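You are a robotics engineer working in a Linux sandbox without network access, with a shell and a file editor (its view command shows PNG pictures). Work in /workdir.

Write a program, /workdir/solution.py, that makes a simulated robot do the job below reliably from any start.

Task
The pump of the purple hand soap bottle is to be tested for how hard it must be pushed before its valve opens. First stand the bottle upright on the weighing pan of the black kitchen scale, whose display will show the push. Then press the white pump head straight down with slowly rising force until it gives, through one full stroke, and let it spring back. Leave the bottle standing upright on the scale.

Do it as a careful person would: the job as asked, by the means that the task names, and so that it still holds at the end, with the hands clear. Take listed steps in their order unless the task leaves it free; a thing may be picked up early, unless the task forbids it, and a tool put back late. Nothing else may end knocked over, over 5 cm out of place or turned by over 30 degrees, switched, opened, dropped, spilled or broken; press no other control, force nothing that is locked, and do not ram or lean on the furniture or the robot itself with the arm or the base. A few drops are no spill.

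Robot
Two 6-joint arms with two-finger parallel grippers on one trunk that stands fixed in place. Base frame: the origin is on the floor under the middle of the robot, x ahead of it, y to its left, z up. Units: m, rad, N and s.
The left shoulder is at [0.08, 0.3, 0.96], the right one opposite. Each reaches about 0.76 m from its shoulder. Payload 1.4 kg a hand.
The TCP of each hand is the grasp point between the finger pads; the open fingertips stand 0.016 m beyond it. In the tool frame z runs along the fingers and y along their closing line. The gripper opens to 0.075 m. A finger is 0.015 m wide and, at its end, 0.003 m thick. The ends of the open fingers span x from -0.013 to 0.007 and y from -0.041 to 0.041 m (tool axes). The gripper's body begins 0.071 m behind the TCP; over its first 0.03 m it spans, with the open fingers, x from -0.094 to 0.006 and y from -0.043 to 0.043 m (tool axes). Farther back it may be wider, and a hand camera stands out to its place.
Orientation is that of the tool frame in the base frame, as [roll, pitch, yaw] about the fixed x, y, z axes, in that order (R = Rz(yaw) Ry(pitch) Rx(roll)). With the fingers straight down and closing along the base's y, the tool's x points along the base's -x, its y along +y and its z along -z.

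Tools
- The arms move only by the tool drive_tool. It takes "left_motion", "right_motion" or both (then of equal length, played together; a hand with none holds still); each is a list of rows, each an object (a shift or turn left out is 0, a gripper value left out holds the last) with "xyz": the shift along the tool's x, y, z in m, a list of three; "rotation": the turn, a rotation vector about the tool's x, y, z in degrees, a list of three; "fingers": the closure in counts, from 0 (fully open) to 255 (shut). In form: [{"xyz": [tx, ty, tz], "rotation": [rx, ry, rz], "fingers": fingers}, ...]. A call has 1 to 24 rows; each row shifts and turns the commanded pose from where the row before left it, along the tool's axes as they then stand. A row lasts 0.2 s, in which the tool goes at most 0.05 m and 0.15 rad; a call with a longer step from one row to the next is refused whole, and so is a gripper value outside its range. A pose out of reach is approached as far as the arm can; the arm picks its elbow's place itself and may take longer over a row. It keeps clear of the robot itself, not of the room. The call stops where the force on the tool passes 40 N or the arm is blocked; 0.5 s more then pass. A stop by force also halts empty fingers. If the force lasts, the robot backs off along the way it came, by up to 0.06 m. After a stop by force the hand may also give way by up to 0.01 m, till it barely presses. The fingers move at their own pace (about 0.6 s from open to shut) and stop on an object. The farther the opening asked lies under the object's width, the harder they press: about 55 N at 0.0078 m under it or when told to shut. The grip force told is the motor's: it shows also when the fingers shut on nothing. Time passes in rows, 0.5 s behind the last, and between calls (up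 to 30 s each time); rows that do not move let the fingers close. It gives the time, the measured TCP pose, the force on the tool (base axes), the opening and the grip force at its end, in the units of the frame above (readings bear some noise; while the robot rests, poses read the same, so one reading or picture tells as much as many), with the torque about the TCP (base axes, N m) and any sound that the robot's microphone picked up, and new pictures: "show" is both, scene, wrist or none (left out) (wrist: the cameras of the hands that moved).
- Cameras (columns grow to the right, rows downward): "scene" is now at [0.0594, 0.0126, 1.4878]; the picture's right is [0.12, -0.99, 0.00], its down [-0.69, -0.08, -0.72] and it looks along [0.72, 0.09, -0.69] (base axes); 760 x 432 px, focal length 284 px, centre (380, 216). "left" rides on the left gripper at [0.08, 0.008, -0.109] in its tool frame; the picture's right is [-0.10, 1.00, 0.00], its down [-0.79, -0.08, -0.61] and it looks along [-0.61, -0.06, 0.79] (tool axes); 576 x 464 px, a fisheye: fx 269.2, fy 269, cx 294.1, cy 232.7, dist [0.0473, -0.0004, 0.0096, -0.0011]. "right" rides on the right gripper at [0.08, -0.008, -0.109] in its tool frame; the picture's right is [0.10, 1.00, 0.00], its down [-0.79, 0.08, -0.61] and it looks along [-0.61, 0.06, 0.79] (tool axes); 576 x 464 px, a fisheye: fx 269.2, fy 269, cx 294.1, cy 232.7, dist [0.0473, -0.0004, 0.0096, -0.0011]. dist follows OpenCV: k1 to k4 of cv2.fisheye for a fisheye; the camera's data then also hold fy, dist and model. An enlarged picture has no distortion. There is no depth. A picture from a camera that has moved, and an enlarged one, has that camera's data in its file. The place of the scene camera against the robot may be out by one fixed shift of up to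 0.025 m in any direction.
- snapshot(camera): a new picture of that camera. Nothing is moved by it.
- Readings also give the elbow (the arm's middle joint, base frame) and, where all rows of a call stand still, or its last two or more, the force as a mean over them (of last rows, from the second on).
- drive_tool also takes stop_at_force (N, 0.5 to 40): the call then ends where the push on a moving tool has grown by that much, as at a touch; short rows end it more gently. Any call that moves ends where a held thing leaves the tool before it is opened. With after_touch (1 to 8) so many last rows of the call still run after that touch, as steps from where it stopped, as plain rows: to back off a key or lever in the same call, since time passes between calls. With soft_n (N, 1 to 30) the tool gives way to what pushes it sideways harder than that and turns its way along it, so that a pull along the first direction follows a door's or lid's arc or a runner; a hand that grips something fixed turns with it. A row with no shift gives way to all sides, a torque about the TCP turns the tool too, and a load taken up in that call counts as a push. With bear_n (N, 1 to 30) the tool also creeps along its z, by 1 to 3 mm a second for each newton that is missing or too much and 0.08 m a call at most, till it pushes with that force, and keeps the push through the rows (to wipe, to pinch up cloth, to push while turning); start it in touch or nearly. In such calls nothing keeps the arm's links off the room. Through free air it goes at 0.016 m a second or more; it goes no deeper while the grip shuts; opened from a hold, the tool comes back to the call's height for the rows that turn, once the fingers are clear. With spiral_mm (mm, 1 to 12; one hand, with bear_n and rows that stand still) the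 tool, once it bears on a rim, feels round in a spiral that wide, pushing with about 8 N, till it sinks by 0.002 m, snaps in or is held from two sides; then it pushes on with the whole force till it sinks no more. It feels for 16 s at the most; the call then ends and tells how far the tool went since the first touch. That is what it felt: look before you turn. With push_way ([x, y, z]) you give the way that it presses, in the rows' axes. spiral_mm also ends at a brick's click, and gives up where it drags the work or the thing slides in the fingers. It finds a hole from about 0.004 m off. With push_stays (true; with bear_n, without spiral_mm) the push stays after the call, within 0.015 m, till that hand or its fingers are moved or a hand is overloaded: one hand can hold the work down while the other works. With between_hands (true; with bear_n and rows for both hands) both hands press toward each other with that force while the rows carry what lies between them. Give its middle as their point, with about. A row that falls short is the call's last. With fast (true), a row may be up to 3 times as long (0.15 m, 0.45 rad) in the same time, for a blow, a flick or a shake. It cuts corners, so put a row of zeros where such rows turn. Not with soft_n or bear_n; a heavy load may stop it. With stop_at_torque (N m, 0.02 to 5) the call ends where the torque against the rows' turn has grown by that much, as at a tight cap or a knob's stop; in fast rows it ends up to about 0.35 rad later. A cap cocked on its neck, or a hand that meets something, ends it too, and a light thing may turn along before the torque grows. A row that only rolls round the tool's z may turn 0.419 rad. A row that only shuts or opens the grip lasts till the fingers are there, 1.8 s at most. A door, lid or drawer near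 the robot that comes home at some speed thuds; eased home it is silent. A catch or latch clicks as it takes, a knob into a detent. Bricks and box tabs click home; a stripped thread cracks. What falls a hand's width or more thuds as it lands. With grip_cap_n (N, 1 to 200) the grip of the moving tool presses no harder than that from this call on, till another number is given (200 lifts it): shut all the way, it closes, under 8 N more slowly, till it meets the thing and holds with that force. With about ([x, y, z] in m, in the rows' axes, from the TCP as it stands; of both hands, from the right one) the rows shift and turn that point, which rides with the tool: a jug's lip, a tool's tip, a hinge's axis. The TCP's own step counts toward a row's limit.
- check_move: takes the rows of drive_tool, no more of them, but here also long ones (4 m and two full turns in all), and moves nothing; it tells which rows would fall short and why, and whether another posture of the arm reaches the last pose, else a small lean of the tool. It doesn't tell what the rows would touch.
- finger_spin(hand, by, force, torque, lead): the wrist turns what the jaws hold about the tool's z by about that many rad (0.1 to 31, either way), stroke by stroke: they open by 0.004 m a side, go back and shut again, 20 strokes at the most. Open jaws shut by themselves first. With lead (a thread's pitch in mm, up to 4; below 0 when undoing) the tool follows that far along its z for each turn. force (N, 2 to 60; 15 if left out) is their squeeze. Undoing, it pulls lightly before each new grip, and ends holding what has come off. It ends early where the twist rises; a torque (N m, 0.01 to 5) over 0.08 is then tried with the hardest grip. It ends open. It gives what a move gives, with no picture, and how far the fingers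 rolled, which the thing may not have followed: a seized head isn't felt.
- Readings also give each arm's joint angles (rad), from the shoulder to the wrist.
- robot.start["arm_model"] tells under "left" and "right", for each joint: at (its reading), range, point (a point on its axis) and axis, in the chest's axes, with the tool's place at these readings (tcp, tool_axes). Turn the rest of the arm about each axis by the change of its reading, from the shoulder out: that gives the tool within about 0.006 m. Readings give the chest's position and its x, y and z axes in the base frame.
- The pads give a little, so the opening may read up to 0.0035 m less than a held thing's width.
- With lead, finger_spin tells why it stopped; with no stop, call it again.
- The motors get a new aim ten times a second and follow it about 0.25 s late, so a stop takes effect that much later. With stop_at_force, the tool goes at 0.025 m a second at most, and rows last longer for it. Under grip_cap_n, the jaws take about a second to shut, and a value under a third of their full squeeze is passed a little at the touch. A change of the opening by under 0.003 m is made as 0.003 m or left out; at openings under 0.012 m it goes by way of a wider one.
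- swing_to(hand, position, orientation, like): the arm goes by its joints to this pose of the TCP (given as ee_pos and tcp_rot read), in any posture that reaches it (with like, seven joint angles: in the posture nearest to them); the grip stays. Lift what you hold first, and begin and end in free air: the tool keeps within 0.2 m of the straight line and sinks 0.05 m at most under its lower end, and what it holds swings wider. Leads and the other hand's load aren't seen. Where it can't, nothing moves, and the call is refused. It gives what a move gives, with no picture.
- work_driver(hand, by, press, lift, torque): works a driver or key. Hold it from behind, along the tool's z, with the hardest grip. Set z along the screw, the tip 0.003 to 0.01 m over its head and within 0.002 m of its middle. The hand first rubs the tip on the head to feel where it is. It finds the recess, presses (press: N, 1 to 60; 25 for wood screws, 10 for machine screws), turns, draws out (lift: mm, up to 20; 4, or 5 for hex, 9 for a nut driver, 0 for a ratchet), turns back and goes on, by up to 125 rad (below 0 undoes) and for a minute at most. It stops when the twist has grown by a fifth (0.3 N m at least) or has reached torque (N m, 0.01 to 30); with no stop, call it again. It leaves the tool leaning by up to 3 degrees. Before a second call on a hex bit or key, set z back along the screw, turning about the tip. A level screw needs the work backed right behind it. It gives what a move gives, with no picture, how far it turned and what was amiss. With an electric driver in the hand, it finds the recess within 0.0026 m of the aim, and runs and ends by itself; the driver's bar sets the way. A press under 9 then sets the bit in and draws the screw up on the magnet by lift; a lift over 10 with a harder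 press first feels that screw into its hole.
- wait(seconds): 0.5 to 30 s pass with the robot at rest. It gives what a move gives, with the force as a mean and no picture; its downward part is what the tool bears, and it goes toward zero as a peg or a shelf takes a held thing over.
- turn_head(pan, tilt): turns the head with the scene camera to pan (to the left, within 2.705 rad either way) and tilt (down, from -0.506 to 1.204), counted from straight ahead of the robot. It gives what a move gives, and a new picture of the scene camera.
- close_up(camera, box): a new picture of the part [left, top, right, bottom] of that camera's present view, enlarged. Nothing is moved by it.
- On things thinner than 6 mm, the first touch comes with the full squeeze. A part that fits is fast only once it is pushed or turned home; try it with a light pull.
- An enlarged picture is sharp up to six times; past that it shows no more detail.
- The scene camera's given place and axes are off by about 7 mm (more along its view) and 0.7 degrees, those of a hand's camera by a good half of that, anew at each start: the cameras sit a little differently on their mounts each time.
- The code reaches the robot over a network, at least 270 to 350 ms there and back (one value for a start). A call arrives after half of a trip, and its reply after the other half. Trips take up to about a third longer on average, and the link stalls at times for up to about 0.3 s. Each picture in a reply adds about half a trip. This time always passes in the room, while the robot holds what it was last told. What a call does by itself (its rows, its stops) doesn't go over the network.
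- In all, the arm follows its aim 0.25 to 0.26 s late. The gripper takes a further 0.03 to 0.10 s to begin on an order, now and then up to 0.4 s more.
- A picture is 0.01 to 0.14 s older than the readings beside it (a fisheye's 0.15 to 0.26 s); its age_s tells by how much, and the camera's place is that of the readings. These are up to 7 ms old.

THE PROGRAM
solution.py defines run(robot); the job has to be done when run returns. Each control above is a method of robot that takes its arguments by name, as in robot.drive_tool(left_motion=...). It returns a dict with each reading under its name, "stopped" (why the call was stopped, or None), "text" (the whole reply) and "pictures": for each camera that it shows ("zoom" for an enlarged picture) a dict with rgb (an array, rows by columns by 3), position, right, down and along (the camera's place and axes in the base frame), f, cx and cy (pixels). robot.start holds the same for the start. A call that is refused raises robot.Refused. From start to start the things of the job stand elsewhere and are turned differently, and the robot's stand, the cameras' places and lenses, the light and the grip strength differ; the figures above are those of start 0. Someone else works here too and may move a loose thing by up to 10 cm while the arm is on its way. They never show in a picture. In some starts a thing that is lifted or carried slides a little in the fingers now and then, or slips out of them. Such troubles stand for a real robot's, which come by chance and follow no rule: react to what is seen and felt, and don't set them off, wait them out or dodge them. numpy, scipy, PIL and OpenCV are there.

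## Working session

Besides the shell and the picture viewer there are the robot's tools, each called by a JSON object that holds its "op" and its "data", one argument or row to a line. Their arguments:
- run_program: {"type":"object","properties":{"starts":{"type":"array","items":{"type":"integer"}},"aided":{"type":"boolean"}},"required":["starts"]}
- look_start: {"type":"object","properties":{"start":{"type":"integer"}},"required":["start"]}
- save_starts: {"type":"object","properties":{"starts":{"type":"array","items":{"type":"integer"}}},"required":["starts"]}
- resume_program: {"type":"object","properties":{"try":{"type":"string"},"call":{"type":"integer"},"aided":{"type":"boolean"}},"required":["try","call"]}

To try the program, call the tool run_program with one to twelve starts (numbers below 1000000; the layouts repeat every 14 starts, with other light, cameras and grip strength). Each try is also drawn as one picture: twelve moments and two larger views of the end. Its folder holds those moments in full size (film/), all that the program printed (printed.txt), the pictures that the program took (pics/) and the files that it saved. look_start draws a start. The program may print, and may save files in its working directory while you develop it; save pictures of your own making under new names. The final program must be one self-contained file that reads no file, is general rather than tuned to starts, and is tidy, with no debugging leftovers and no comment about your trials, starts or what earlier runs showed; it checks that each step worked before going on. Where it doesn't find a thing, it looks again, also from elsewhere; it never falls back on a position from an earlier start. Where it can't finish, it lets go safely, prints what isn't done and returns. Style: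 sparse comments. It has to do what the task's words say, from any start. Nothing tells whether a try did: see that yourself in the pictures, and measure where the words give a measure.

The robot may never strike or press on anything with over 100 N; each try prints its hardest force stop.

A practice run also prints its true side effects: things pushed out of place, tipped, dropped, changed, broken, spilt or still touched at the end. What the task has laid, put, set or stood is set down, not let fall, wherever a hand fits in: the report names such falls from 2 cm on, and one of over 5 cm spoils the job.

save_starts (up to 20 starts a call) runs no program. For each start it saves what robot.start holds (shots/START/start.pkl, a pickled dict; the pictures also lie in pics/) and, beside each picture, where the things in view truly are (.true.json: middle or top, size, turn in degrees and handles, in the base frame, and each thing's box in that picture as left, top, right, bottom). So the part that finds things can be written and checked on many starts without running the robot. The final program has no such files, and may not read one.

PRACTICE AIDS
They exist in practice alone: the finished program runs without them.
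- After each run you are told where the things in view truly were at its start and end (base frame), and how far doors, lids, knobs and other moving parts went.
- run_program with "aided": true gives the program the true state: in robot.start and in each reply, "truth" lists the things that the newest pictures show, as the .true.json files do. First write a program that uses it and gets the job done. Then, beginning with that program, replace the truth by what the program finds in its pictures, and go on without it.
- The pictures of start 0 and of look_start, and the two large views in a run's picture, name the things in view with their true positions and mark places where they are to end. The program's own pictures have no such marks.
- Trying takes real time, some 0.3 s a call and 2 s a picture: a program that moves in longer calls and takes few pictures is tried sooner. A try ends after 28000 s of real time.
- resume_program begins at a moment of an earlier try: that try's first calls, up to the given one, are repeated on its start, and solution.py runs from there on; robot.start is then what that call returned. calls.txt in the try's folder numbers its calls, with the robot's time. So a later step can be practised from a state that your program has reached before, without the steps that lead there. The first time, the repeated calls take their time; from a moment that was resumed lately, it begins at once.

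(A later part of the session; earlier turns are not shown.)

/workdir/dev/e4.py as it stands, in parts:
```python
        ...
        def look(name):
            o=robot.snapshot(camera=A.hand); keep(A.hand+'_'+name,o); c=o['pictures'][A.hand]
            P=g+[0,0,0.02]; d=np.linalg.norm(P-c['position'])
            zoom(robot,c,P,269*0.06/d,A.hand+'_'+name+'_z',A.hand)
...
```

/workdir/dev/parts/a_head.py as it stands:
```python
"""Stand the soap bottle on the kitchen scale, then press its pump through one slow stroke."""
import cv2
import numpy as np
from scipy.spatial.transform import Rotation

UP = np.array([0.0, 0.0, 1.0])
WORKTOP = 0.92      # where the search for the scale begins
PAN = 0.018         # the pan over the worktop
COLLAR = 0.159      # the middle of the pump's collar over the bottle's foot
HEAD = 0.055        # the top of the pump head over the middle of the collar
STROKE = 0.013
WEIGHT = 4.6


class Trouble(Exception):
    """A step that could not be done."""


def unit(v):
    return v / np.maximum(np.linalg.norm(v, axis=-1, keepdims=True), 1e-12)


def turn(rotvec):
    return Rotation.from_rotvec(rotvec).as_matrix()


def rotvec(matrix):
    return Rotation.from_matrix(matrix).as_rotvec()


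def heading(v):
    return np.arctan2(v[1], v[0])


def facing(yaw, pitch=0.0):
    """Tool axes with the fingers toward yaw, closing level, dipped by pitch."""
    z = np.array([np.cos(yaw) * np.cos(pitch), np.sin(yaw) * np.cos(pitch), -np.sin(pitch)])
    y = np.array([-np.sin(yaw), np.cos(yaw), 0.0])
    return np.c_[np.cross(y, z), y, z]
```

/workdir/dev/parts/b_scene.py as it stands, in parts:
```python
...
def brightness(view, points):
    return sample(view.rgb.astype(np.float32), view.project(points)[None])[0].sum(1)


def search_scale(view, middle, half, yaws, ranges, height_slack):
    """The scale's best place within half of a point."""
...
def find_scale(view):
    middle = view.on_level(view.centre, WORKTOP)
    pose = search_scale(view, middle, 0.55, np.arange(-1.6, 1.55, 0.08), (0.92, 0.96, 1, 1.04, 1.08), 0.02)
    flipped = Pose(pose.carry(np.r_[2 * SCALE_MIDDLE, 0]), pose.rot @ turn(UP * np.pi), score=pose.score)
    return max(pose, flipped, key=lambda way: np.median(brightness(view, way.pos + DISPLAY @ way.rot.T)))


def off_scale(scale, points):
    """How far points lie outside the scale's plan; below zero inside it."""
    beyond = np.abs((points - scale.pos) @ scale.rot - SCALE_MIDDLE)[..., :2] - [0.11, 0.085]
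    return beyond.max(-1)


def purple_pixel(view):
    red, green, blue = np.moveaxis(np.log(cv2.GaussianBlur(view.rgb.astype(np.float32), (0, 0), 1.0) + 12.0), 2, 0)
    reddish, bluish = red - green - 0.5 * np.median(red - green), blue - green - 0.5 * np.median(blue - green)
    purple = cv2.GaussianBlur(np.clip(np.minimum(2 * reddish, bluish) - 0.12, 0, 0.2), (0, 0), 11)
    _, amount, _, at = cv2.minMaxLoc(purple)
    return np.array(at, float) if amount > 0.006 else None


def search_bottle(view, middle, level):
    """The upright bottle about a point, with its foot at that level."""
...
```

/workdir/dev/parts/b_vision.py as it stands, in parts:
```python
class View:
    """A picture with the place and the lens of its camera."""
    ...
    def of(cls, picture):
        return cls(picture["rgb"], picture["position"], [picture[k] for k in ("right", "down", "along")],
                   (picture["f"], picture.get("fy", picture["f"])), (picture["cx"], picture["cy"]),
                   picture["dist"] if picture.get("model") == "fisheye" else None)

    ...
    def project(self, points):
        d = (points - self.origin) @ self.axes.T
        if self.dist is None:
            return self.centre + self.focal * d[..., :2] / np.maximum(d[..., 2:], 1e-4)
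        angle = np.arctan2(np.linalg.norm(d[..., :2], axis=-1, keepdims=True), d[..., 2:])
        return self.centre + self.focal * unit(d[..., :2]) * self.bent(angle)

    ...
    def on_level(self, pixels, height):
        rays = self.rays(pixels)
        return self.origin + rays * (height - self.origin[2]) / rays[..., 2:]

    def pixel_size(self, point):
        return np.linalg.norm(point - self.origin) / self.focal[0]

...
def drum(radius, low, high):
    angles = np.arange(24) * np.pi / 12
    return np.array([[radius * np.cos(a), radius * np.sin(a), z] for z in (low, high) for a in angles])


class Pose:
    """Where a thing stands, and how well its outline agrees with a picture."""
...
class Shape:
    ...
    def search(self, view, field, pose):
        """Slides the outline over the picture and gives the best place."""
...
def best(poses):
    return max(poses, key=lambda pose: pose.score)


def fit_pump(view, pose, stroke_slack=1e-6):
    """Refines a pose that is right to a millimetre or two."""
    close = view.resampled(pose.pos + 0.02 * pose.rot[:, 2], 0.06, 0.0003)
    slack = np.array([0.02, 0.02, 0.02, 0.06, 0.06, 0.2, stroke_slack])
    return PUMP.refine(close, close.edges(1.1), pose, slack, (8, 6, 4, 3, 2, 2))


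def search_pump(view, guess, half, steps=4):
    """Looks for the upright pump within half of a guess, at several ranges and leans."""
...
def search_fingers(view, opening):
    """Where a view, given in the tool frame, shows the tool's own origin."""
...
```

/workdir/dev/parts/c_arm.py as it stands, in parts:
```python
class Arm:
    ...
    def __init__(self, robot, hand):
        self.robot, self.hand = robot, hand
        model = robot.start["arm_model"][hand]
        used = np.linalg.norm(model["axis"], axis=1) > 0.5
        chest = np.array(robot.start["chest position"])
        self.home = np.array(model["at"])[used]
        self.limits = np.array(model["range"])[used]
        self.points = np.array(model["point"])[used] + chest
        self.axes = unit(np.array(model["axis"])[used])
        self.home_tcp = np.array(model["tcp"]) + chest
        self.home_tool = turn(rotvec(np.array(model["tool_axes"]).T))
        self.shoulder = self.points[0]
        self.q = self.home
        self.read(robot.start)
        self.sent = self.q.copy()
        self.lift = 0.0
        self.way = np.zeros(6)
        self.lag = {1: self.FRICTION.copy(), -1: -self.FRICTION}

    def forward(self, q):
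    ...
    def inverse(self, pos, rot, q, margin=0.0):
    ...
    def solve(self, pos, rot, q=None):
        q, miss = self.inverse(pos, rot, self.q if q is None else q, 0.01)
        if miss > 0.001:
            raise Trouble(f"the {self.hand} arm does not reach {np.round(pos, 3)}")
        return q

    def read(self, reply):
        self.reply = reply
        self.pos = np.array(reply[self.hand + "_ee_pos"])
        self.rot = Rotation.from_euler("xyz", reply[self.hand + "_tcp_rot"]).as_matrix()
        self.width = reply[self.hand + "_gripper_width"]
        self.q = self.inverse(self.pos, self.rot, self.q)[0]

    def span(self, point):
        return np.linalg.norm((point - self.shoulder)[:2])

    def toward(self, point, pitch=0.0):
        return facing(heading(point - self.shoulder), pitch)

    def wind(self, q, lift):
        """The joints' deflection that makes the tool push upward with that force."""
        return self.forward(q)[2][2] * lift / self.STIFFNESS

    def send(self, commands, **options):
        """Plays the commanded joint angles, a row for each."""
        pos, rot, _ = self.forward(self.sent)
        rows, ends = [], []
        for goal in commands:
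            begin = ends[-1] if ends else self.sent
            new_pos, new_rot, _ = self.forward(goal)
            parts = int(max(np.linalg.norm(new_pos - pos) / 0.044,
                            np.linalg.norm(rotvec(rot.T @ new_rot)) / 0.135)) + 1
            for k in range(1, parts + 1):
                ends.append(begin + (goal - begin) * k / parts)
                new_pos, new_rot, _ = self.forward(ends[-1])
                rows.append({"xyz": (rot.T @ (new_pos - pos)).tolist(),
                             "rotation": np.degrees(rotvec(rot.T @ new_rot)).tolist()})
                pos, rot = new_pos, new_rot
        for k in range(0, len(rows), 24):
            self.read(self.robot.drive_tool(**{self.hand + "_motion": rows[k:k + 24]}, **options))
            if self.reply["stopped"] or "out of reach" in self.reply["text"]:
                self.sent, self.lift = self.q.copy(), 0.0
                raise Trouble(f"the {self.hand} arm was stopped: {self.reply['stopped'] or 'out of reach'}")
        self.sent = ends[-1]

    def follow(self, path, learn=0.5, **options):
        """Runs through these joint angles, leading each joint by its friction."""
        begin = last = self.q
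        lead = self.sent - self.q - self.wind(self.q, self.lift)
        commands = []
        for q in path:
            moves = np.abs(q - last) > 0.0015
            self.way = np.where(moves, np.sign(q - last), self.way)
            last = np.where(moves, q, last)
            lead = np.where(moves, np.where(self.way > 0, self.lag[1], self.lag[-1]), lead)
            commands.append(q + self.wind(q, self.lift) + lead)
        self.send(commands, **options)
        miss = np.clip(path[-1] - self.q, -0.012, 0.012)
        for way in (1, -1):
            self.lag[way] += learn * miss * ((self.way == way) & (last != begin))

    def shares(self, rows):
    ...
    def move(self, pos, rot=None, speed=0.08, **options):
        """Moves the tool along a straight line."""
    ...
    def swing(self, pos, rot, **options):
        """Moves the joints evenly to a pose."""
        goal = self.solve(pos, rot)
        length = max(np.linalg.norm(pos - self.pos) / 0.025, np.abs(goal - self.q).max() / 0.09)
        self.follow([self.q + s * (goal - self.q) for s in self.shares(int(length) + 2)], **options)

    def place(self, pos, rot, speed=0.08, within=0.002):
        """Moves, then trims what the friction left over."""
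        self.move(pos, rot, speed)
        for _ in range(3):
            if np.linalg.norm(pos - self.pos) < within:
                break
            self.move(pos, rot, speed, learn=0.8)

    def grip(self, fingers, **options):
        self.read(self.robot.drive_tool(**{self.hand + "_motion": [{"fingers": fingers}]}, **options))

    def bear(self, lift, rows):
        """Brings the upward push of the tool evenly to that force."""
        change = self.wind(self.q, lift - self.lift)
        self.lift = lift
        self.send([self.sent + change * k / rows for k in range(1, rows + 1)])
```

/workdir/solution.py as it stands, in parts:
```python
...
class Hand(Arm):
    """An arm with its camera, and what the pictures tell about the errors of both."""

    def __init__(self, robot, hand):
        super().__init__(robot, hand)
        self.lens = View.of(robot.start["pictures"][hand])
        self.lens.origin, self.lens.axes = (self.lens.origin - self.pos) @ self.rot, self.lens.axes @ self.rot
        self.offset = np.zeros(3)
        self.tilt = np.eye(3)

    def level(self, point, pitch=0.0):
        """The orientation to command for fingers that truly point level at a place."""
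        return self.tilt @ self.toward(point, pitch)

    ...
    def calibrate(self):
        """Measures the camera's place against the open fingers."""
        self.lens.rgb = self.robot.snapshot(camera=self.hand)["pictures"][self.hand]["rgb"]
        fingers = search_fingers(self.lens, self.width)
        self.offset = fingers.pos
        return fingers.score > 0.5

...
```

```bash
cd /workdir; python3 - <<'E'
p='/workdir/dev/parts/c_arm.py'; s=open(p).read()
s=s.replace('''        self.way = np.zeros(6)
''','''        self.way = np.zeros(6)
        self.lost = False
''')
s=s.replace('''    def read(self, reply):''','''    def reaches(self, pos, rot=None):
        try:
            return self.solve(pos, self.toward(pos) if rot is None else rot) is not None
        except Trouble:
            return False

    def read(self, reply):''')
s=s.replace('''    def send(self, commands''','''    def compliance(self, q):
        """How far the command must lie below the tool for each newton of a downward push."""
        return self.forward(q)[2][2] @ self.wind(q, 1.0)

    def send(self, commands''')
s=s.replace('''                self.sent, self.lift = self.q.copy(), 0.0
''','''                self.sent, self.lift, self.lost = self.q.copy(), 0.0, True
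''')
s=s.replace('''        miss = np.clip(path[-1] - self.q, -0.012, 0.012)
        for way in (1, -1):
            self.lag[way] += learn * miss * ((self.way == way) & (last != begin))
''','''        miss = np.clip(path[-1] - self.q, -0.012, 0.012) * (not self.lost)
        for way in (1, -1):
            self.lag[way] += learn * miss * ((self.way == way) & (last != begin))

    def settle(self):
        """In free air, recovers the command that a stop has changed."""
        if self.lost:
            self.sent, self.lost = self.q + np.where(self.way > 0, self.lag[1], self.lag[-1]), False
''')
open(p,'w').write(s)
E
cat > dev/parts/d_hand.py <<'E'
def enlarge(robot, camera, view, point, half):
    size = np.array(view.rgb.shape[1::-1])
    reach = np.clip(half / view.pixel_size(point), 20, size[1] // 2 - 1)
    middle = np.clip(view.project(point), reach, size - reach)
    box = np.r_[middle - reach, middle + reach].astype(int).tolist()
    return robot.close_up(camera=camera, box=box)["pictures"]["zoom"]


class Hand(Arm):
    """An arm with its camera. Its places are the motors' readings, which are set right by looking."""

    def __init__(self, robot, hand):
        super().__init__(robot, hand)
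        self.lens = View.of(robot.start["pictures"][hand])
        self.lens.origin, self.lens.axes = (self.lens.origin - self.pos) @ self.rot, self.lens.axes @ self.rot
        self.offset, self.calibrated = np.zeros(3), False
        self.tilt = np.eye(3)
        self.bias = np.zeros(3)

    def level(self, point, pitch=0.0, swerve=0.0):
        """The orientation to command for fingers that truly point level at a place."""
        return self.tilt @ turn(UP * swerve) @ self.toward(point, pitch)

    def behind(self, point, distance, swerve=0.0):
        distance = min(distance, self.span(point) - 0.25)
        return point - distance * facing(heading(point - self.shoulder) + swerve)[:, 2]

    def park(self):
        if self.pos[2] < 1.02:
            self.move(np.r_[self.pos[:2], 1.025], speed=0.12)
        rot = facing(np.sign(self.shoulder[1]) * 0.45)
        self.swing(np.r_[(self.shoulder + 0.27 * rot[:, 2])[:2], 1.14], rot)
        self.settle()

    def back_off(self, distance):
        """Draws the fingers straight back, as far as the arm's fold allows."""
        way = unit(self.rot[:, 2] * [1, 1, 0])
        for length in np.arange(distance, 0, -0.01):
            if self.reaches(self.pos - length * way, self.rot):
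                return self.move(self.pos - length * way)

    def calibrate(self):
        """Measures the camera's place against the open fingers."""
        if not self.calibrated and self.width > 0.07:
            self.lens.rgb = self.robot.snapshot(camera=self.hand)["pictures"][self.hand]["rgb"]
            fingers = search_fingers(self.lens, self.width)
            log('fingers', self.hand, fingers.pos, round(fingers.score, 2))  #DBG
            if fingers.score > 0.5:
                self.offset, self.calibrated = fingers.pos, True

    def close_up(self, point, half):
        local = (self.tilt @ (point - self.pos)) @ self.rot + self.offset
        view = View.of(enlarge(self.robot, self.hand, self.lens, local, half))
        view.origin = self.pos + (view.origin - self.rot @ self.offset - self.pos) @ self.tilt
        view.axes = view.axes @ self.tilt
        return view

    def find_pump(self, guess, half, known=None):
        """The pump near a guess; a pose that is already known is tried beside the search."""
        found = []
        for wider in (0.0, 0.02):
            view = self.close_up(guess + 0.02 * UP, half + wider + 0.04)
            found.append(search_pump(view, guess, half + wider, 4 if half + wider > 0.03 else 3))
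            if known:
                found.append(fit_pump(view, known))
            log('   see', [(((p.pos - guess) * 1000).round(1).tolist(), round(p.score, 2)) for p in found], np.degrees(best(found).rot[:2, 2]).round(1))  #DBG
            if best(found).score > 0.54:
                return best(found)
        raise Trouble(f"the {self.hand} hand does not see the pump")

    def sight(self, guess, half, known=None):
        """Finds the standing pump, and takes its axis as the true vertical."""
        pump = self.find_pump(guess, half, known)
        if pump.rot[2, 2] < 0.97:
            raise Trouble("the bottle does not stand upright")
        lean = turn(np.cross(UP, pump.rot[:, 2]))
        self.tilt = self.tilt @ lean
        return Pose(self.pos + (pump.pos - self.pos) @ lean, lean.T @ pump.rot, score=pump.score)

    def resight(self, pump, within):
        seen = self.sight(pump.pos, within, pump)
        if np.linalg.norm(seen.pos - pump.pos) > within:
            raise Trouble("the bottle has been moved")
        return seen

    def holds(self):
        return 0.005 < self.width < 0.045

    def grasp(self, pump):
        """Closes in on the collar, look by look, and grips it."""
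        for back in (0.10, 0.05, 0.025, 0.0):
            self.place(self.behind(pump.pos, back), self.level(pump.pos))
            say(self, f'in{back}')  #DBG
            pump = self.resight(pump, 0.025 if back > 0.06 else 0.015)
        self.place(pump.pos, self.level(pump.pos))
        self.grip(255, grip_cap_n=45)
        say(self, 'grip', pump.pos)  #DBG
        if not 0.029 < self.width < 0.038:
            raise Trouble("the fingers have not closed on the collar")
        self.note_hold(self.find_pump(pump.pos, 0.02, pump))
        return pump

    def note_hold(self, pump):
        self.held = Pose(self.rot.T @ self.tilt @ (pump.pos - self.pos), self.rot.T @ self.tilt @ pump.rot)

    def held_pump(self):
        tool = self.tilt.T @ self.rot
        return Pose(self.pos + tool @ self.held.pos, tool @ self.held.rot)

    def check_hold(self):
        """Looks how the bottle sits in the fingers; tells how far it has slid."""
        if not self.holds():
            raise Trouble("the bottle has slipped out of the fingers")
        expected = self.held_pump()
        pump = self.find_pump(expected.pos, 0.02, expected)
        self.note_hold(pump)
        return np.linalg.norm(pump.pos - expected.pos)

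    def bottle_to(self, collar, speed=0.07):
        """Carries the held bottle's collar to a place, and minds any slide on the way."""
        for _ in range(3):
            rot = self.level(collar)
            self.place(collar - self.tilt.T @ rot @ self.held.pos, rot, speed, 0.003)
            say(self, 'carry', collar)  #DBG
            if self.check_hold() < 0.004:
                return

    def lower(self):
        """Lowers the bottle until it stands, and eases its weight off the arm."""
        start, rot = self.pos, self.rot
        for step in range(1, 14):
            before = self.pos[2]
            self.move(np.r_[start[:2], before - 0.007], rot, 0.025, learn=0)
            say(self, 'lower')  #DBG
            if step > 1 and before - self.pos[2] < 0.003:
                before = self.pos[2]
                self.bear(self.lift - 1.0, 3)
                say(self, 'probe')  #DBG
                if before - self.pos[2] < 0.005:
                    return self.bear(0.0, 6)
                self.bear(self.lift + 1.0, 3)
        raise Trouble("the bottle does not come to stand")

    def let_go(self):
        if self.lift:
            self.bear(0.0, 10)
        self.grip(0)
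        say(self, 'open')  #DBG
        self.back_off(0.12)

    def stiff_swerve(self, pump):
        """The wrist gives less when the fingers point aside: the angle that is stiff enough and in reach."""
        side = np.sign(pump.rot[:, 0] @ self.toward(pump.pos)[:, 1]) or 1.0
        point = self.behind(pump.pos, -0.008) + (HEAD + 0.03) * UP
        q, found = self.q, 0.0
        for swerve in side * np.arange(0, 1.1, 0.04):
            q, miss = self.inverse(point, self.level(point, 0.06, swerve), q, 0.01)
            if miss > 0.001 or abs(q[4] - np.pi / 2) > 1.25:
                break
            found = swerve
            if self.compliance(q) < 0.007:
                break
        return found

    def over_head(self, pump, share, back, gap):
        swerve = share * self.stiff_swerve(pump)
        self.place(self.behind(pump.pos, back, swerve) + (HEAD + 0.008 + gap) * UP, self.level(pump.pos, 0.06, swerve))
        say(self, f'ov{share},{gap}')  #DBG

    def poise(self, pump):
        """Brings the shut fingertips just over the pump head, look by look."""
        self.grip(255, grip_cap_n=45)
        for share, back, gap in ((0, 0.11, 0.02), (0.4, 0.06, 0.025), (0.8, 0.03, 0.022), (1, 0.009, 0.012)):
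            self.over_head(pump, share, back, gap)
            pump = self.resight(pump, 0.03 if back > 0.05 else 0.02)
        self.over_head(pump, 1, 0.009, 0.005)
        pump = self.resight(pump, 0.008)
        self.over_head(pump, 1, 0.009, 0.004)
        return pump

    def watch_stroke(self, pump, expected):
        """Measures how far the head is down."""
        for _ in range(2):
            view = self.close_up(pump.pos + 0.02 * UP, 0.06)
            seen = best(fit_pump(view, Pose(pump.pos, pump.rot, np.clip(expected + change, 0, STROKE)), 0.01)
                        for change in (-0.002, 0, 0.002))
            log('   stroke', round(seen.stroke * 1000, 1), round(seen.score, 2), ((seen.pos - pump.pos) * 1000).round(1), np.degrees(seen.rot[:2, 2]).round(1))  #DBG
            if seen.score > 0.5:
                return seen
        raise Trouble("the pump is no longer seen under the fingers")

    def press(self, pump):
        """Pushes harder step by step until the head is all the way down."""
        give, rise = self.compliance(self.q), 1.5
        log('give', give, self.q)  #DBG
        pushes, strokes = [], []
        while -self.lift < HARDEST:
            # The controller drops a push that ends a call with too much lag.
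            lag = np.linalg.norm(self.forward(self.sent)[0] - self.pos) + rise * give
            if lag * (1 - 0.004 / give) > 0.047:
                return self.press_through(pump, pushes, strokes)
            self.bear(self.lift - rise, 6)
            say(self, 'press')  #DBG
            pump = self.watch_stroke(pump, pump.stroke + 0.001)
            pushes.append(-self.lift)
            strokes.append(pump.stroke)
            if pump.stroke > STROKE - 0.0004:
                return pump
        raise Trouble("the pump does not give")

    def press_through(self, pump, pushes, strokes):
        """Does the rest of the stroke within one call, with the force that the part seen so far calls for."""
        pushes, strokes = np.array(pushes), np.array(strokes)
        if not strokes.size or strokes[-1] < 0.002:
            raise Trouble("the pump does not give")
        rate = np.polyfit(strokes, pushes, 1)[0]
        more = min(1.3 * rate * (STROKE - strokes[-1]) + 2.0, HARDEST - pushes[-1])
        log('through', rate, more)  #DBG
        shares = np.r_[np.linspace(0, 1, 16)[1:], np.ones(4), np.linspace(1, 0, 6)[1:]]
        self.send([self.sent - self.wind(self.q, more * share) for share in shares])
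        say(self, 'through')  #DBG
        seen = self.watch_stroke(pump, pump.stroke + 0.001)
        if seen.stroke < pump.stroke:
            raise Trouble("the pump head has not followed the push")
        return seen

    def ease_off(self):
        if self.lift:
            self.bear(0.0, 10)
        self.move(self.pos + 0.022 * UP, learn=0)
        say(self, 'off')  #DBG


E
sed -i 's/^WEIGHT = 4.6/WEIGHT = 4.6\nHARDEST = 24.0/' dev/parts/a_head.py
cat > dev/parts/e_job.py <<'E'
class Job:
    """Places of the scale and the bottle are those seen by the scene camera; a hand's bias converts them."""

    def __init__(self, robot):
        self.robot = robot
        self.hands = [Hand(robot, side) for side in ("left", "right")]
        self.view = self.scale = self.bottle = None
        self.strokes, self.pressed = 0, False

    def survey(self):
        for pan, tilt in ((0.0, 0.8), (0.4, 0.7), (-0.4, 0.7), (0.0, 1.05), (0.0, 0.55)):
            self.view = View.of(self.robot.turn_head(pan=pan, tilt=tilt)["pictures"]["scene"])
            self.scale = find_scale(self.view)
            log('scale', self.scale.pos, round(np.degrees(heading(self.scale.rot[:, 0])), 1), round(self.scale.score, 2))  #DBG
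            if self.scale.score > 0.55 and self.spot_bottle():
                return
        raise Trouble("the scale and the standing bottle are not both seen")

    def spot_bottle(self):
        pixel = purple_pixel(self.view)
        if pixel is None:
            return False
        middle = self.view.on_level(pixel, self.scale.pos[2] + 0.055)
        bottle = search_bottle(self.view, middle, self.scale.pos[2])
        if off_scale(self.scale, bottle.pos) > 0:
            bottle = search_bottle(self.view, middle, self.scale.pos[2] - PAN)
        log('bottle', bottle.pos, ((bottle.pos - self.scale.pos) * 1000).round(), round(np.degrees(heading(bottle.rot[:, 0]))), round(bottle.score, 2))  #DBG
        self.bottle = bottle
        return bottle.score > 0.25

    def scale_stayed(self):
        """Looks at the scale again, past the arm."""
        self.view = View.of(self.robot.snapshot(camera="scene")["pictures"]["scene"])
        yaws = heading(self.scale.rot[:, 0]) + 0.07 * np.arange(-4, 5)
        seen = search_scale(self.view, self.scale.pos, 0.13, yaws, (1,), 1e-6)
        log('track', ((seen.pos - self.scale.pos) * 1000).round(1), round(seen.score, 2))  #DBG
        if seen.score < 0.3:
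            raise Trouble("the scale is no longer seen")
        shift, self.scale = np.linalg.norm(seen.pos - self.scale.pos), seen
        return shift < 0.008

    def on_pan(self):
        return np.linalg.norm(self.bottle.pos - self.scale.pos) < 0.03 and off_scale(self.scale, self.bottle.pos) < 0

    def come_near(self, hand):
        """Brings the hand before the bottle, where its camera and the scene camera both see it."""
        hand.calibrate()
        for _ in range(3):
            before = self.bottle.pos
            collar = before + hand.bias + COLLAR * UP
            hand.swing(hand.behind(collar, 0.2), hand.level(collar))
            say(hand, 'near')  #DBG
            self.scale_stayed()
            if not self.spot_bottle():
                raise Trouble("the bottle is no longer seen")
            if np.linalg.norm(self.bottle.pos - before) < 0.02:
                hand.calibrate()
                return hand.sight(collar, 0.06)
        raise Trouble("the bottle keeps moving")

    def carrying_height(self, hand, spot):
        return np.r_[spot[:2], self.scale.pos[2] + COLLAR + 0.018] + hand.bias

    def choose_spot(self, hand):
        """The pan, or else a place on the worktop where the other hand can take over."""
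        for short in np.arange(0, 0.021, 0.005):
            spot = hand.behind(self.scale.pos, short)
            over = self.carrying_height(hand, spot)
            if hand.reaches(hand.behind(over, -0.003), hand.level(over)):
                return spot
        other = self.hands[hand is self.hands[0]]
        level = np.r_[self.bottle.pos[:2], self.scale.pos[2] - PAN]
        ring = drum(0.05, 0, 0)
        plain = np.median(brightness(self.view, self.scale.pos + 3.4 * ring))
        for shift in sorted(np.mgrid[-0.2:0.21:0.01, -0.2:0.21:0.01, 0:1].reshape(3, -1).T, key=np.linalg.norm):
            spot = level + shift
            if 0.38 < other.span(spot) < 0.67 and 0.36 < hand.span(spot) < 0.69 and off_scale(self.scale, spot) > 0.07:
                free = np.linalg.norm(spot + ring - level, axis=1) > 0.06
                if np.all(brightness(self.worktop, spot + ring)[free] > 0.4 * plain):
                    return spot
        raise Trouble("neither hand reaches the pan")

    def choose_carrier(self):
        def able(hand):
            over = self.carrying_height(hand, self.bottle.pos)
            return hand.span(over) > 0.35 and hand.reaches(over, hand.level(over))

        hands = [hand for hand in self.hands if able(hand)] or [min(self.hands, key=lambda h: h.span(self.bottle.pos))]
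        return min(hands, key=lambda hand: max(hand.span(self.bottle.pos), hand.span(self.scale.pos)))

    def bring_bottle(self):
        hand = self.choose_carrier()
        self.worktop = self.view
        try:
            pump = self.come_near(hand)
            hand.bias = pump.pos - self.bottle.pos - COLLAR * UP
            self.choose_spot(hand)
            pump = hand.grasp(pump)
            hand.bias = pump.pos - self.bottle.pos - COLLAR * UP
            log('bias', hand.bias, np.degrees(rotvec(hand.tilt)).round(1))  #DBG
            self.carry(hand)
        finally:
            hand.let_go()
            hand.park()

    def carry(self, hand):
        hand.bear(WEIGHT, 5)
        hand.bottle_to(self.carrying_height(hand, self.bottle.pos), 0.04)
        for _ in range(4):
            hand.bottle_to(self.carrying_height(hand, self.choose_spot(hand)))
            if self.scale_stayed():
                return hand.lower()
        raise Trouble("the scale keeps moving")

    def press_pump(self):
        hand = min(self.hands, key=lambda hand: max(hand.span(self.bottle.pos), 0.85 - hand.span(self.bottle.pos)))
        try:
            pump = self.come_near(hand)
            if not self.on_pan():
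                raise Trouble("the bottle is off the pan")
            pump = hand.poise(pump)
            self.strokes += 1
            try:
                pump = hand.press(pump)
            finally:
                hand.ease_off()
            if hand.watch_stroke(pump, 0.0).stroke > 0.002:
                raise Trouble("the pump has not sprung back")
            self.pressed = True
        finally:
            hand.back_off(0.11)
            hand.park()
            hand.grip(0)

    def run(self):
        for hand in self.hands:
            hand.park()
        for _ in range(9):
            try:
                self.survey()
                if not self.on_pan():
                    self.bring_bottle()
                elif self.pressed or self.strokes >= 2:
                    break
                else:
                    self.press_pump()
            except (Trouble, self.robot.Refused) as trouble:
                print(f"Trying again: {trouble}")
                log('TROUBLE', trouble)  #DBG
        print("Done" if self.pressed and self.on_pan() else "Not done")


def run(robot):
    Job(robot).run()
E
cat > dev/dbg2.py <<'E'
np.set_printoptions(precision=4,suppress=True,linewidth=200)
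LOG=open('log.txt','w')
def log(*a): print(*a,file=LOG,flush=True)
def truth(o,name):
    for t in o.get('truth',[]):
        if t['name']==name: return t
def say(A,tag,goal=None):
    o=A.reply; b=truth(o,'hand soap bottle'); p=truth(o,'soap pump'); cp=A.forward(A.sent)[0]
    log(f"{tag:9s} {A.hand[0]} t={o['t']:.1f} p={A.pos} e={((A.pos-goal)*1000).round(1) if goal is not None else ''} lag={np.linalg.norm(cp-A.pos)*1000:.0f} pitch={-np.degrees(np.arcsin(A.rot[2,2])):.1f} L={A.lift:.1f} Fz={o[A.hand+'_contact_force'][2]} w={A.width}",'|',b and (b['centre'],b['yaw'],b['tilt']),p and p['now'],o.get('sound',''))
E
cat > dev/build.sh <<'E'
#!/bin/bash
cd /workdir; P="dev/parts/a_head.py dev/parts/b_vision.py dev/parts/b_scene.py dev/parts/c_arm.py dev/parts/d_hand.py dev/parts/e_job.py"
if [ "$1" = final ]; then cat $P | grep -v '#DBG' > solution.py; else cat $P dev/dbg2.py "$@" > solution.py; fi
python3 -m py_compile solution.py; rm -rf __pycache__
E
chmod +x dev/build.sh; dev/build.sh
```

```text
(no output)
```

{"op": "run_program", "data": {
  "starts": [3,1],
  "aided": true
}}

```text
start 3: the program ran to its end; ended at 228 s after 135 calls; force stops 0; side effects: spilled 4 ml or g; picture: runs/018_start3/film.png
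truly, at the start (base frame, m): hand soap bottle middle [0.6, 0.13, 0.997], turned -90.0 degrees; kitchen scale pan top [0.618, 0.35, 0.932], turned -90.0 degrees; soap pump middle [0.603, 0.122, 1.121], slid to -0.0 (shut 0.0, open 0.013); kitchen scale tare button middle [0.514, 0.295, 0.933], slid to -0.0 (shut 0.0, open 0.002); disposal switch middle [0.318, -0.32, 0.78], turned to -6.0 degrees (shut -6.0, open 6.0); kitchen scale middle [0.6, 0.35, 0.923], turned -90.0 degrees; soap pump collar middle [0.6, 0.13, 1.009], turned -90.0 degrees; spray button middle [0.664, -0.533, 1.156], slid to -0.0 (shut 0.0, open 0.003)
truly, at the end (base frame, m): hand soap bottle middle [0.616, 0.342, 1.015], turned -68.0 degrees; kitchen scale pan top [0.618, 0.35, 0.932], turned -90.0 degrees; soap pump middle [0.621, 0.336, 1.139], slid to -0.0 (shut 0.0, open 0.013); kitchen scale tare button middle [0.514, 0.295, 0.933], slid to -0.0 (shut 0.0, open 0.002); soap pump collar middle [0.616, 0.342, 1.027], turned -68.0 degrees; disposal switch middle [0.318, -0.32, 0.78], turned to -6.0 degrees (shut -6.0, open 6.0); spray button middle [0.664, -0.533, 1.156], slid to -0.0 (shut 0.0, open 0.003); kitchen scale middle [0.6, 0.35, 0.923], turned -90.0 degrees; spray head middle [0.683, -0.544, 1.15], slid to -0.0 (shut 0.0, open 0.07)
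truly, parts that move: soap pump slides from 0 (shut) to 13 (open) mm: -0 at the start, -0 to 13 on the way, -0 at the end; kitchen scale tare button slides from 0 (shut) to 2 (open) mm: -0 at the start, -0 to -0 on the way, -0 at the end; disposal switch turns from -6 (shut) to 6 (open) degrees: -6 at the start, -6 to -6 on the way, -6 at the end; spray button slides from 0 (shut) to 3 (open) mm: -0 at the start, -0 to -0 on the way, -0 at the end; spray head slides from 0 (shut) to 70 (open) mm: -0 at the start, -0 to -0 on the way, -0 at the end
Trying again: the pump is no longer seen under the fingers
Trying again: the pump is no longer seen under the fingers
Not done

start 1: the program ran to its end; ended at 202 s after 117 calls; force stops 0; side effects: none; picture: runs/018_start1/film.png
truly, at the start (base frame, m): hand soap bottle middle [0.712, -0.08, 0.997], turned -90.0 degrees; kitchen scale pan top [0.73, 0.14, 0.932], turned -90.0 degrees; soap pump middle [0.715, -0.088, 1.121], slid to -0.0 (shut 0.0, open 0.013); disposal switch middle [0.368, -0.37, 0.78], turned to -6.0 degrees (shut -6.0, open 6.0); left base unit door middle [0.384, 0.331, 0.521], turned to 0.0 degrees (shut 0.0, open 108.0); kitchen scale tare button middle [0.626, 0.085, 0.933], slid to -0.0 (shut 0.0, open 0.002)
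truly, at the end (base frame, m): hand soap bottle middle [0.737, 0.136, 1.015], turned -69.0 degrees; kitchen scale pan top [0.73, 0.14, 0.932], turned -90.0 degrees; soap pump middle [0.742, 0.13, 1.139], slid to -0.0 (shut 0.0, open 0.013); disposal switch middle [0.368, -0.37, 0.78], turned to -6.0 degrees (shut -6.0, open 6.0)
truly, parts that move: soap pump slides from 0 (shut) to 13 (open) mm: -0 at the start, -0 to 5.5 on the way, -0 at the end; disposal switch turns from -6 (shut) to 6 (open) degrees: -6 at the start, -6 to -6 on the way, -6 at the end; left base unit door turns from 0 (shut) to 108 (open) degrees: 0 at the start, 0 to 0 on the way, 0 at the end; kitchen scale tare button slides from 0 (shut) to 2 (open) mm: -0 at the start, -0 to -0 on the way, -0 at the end
Done
```

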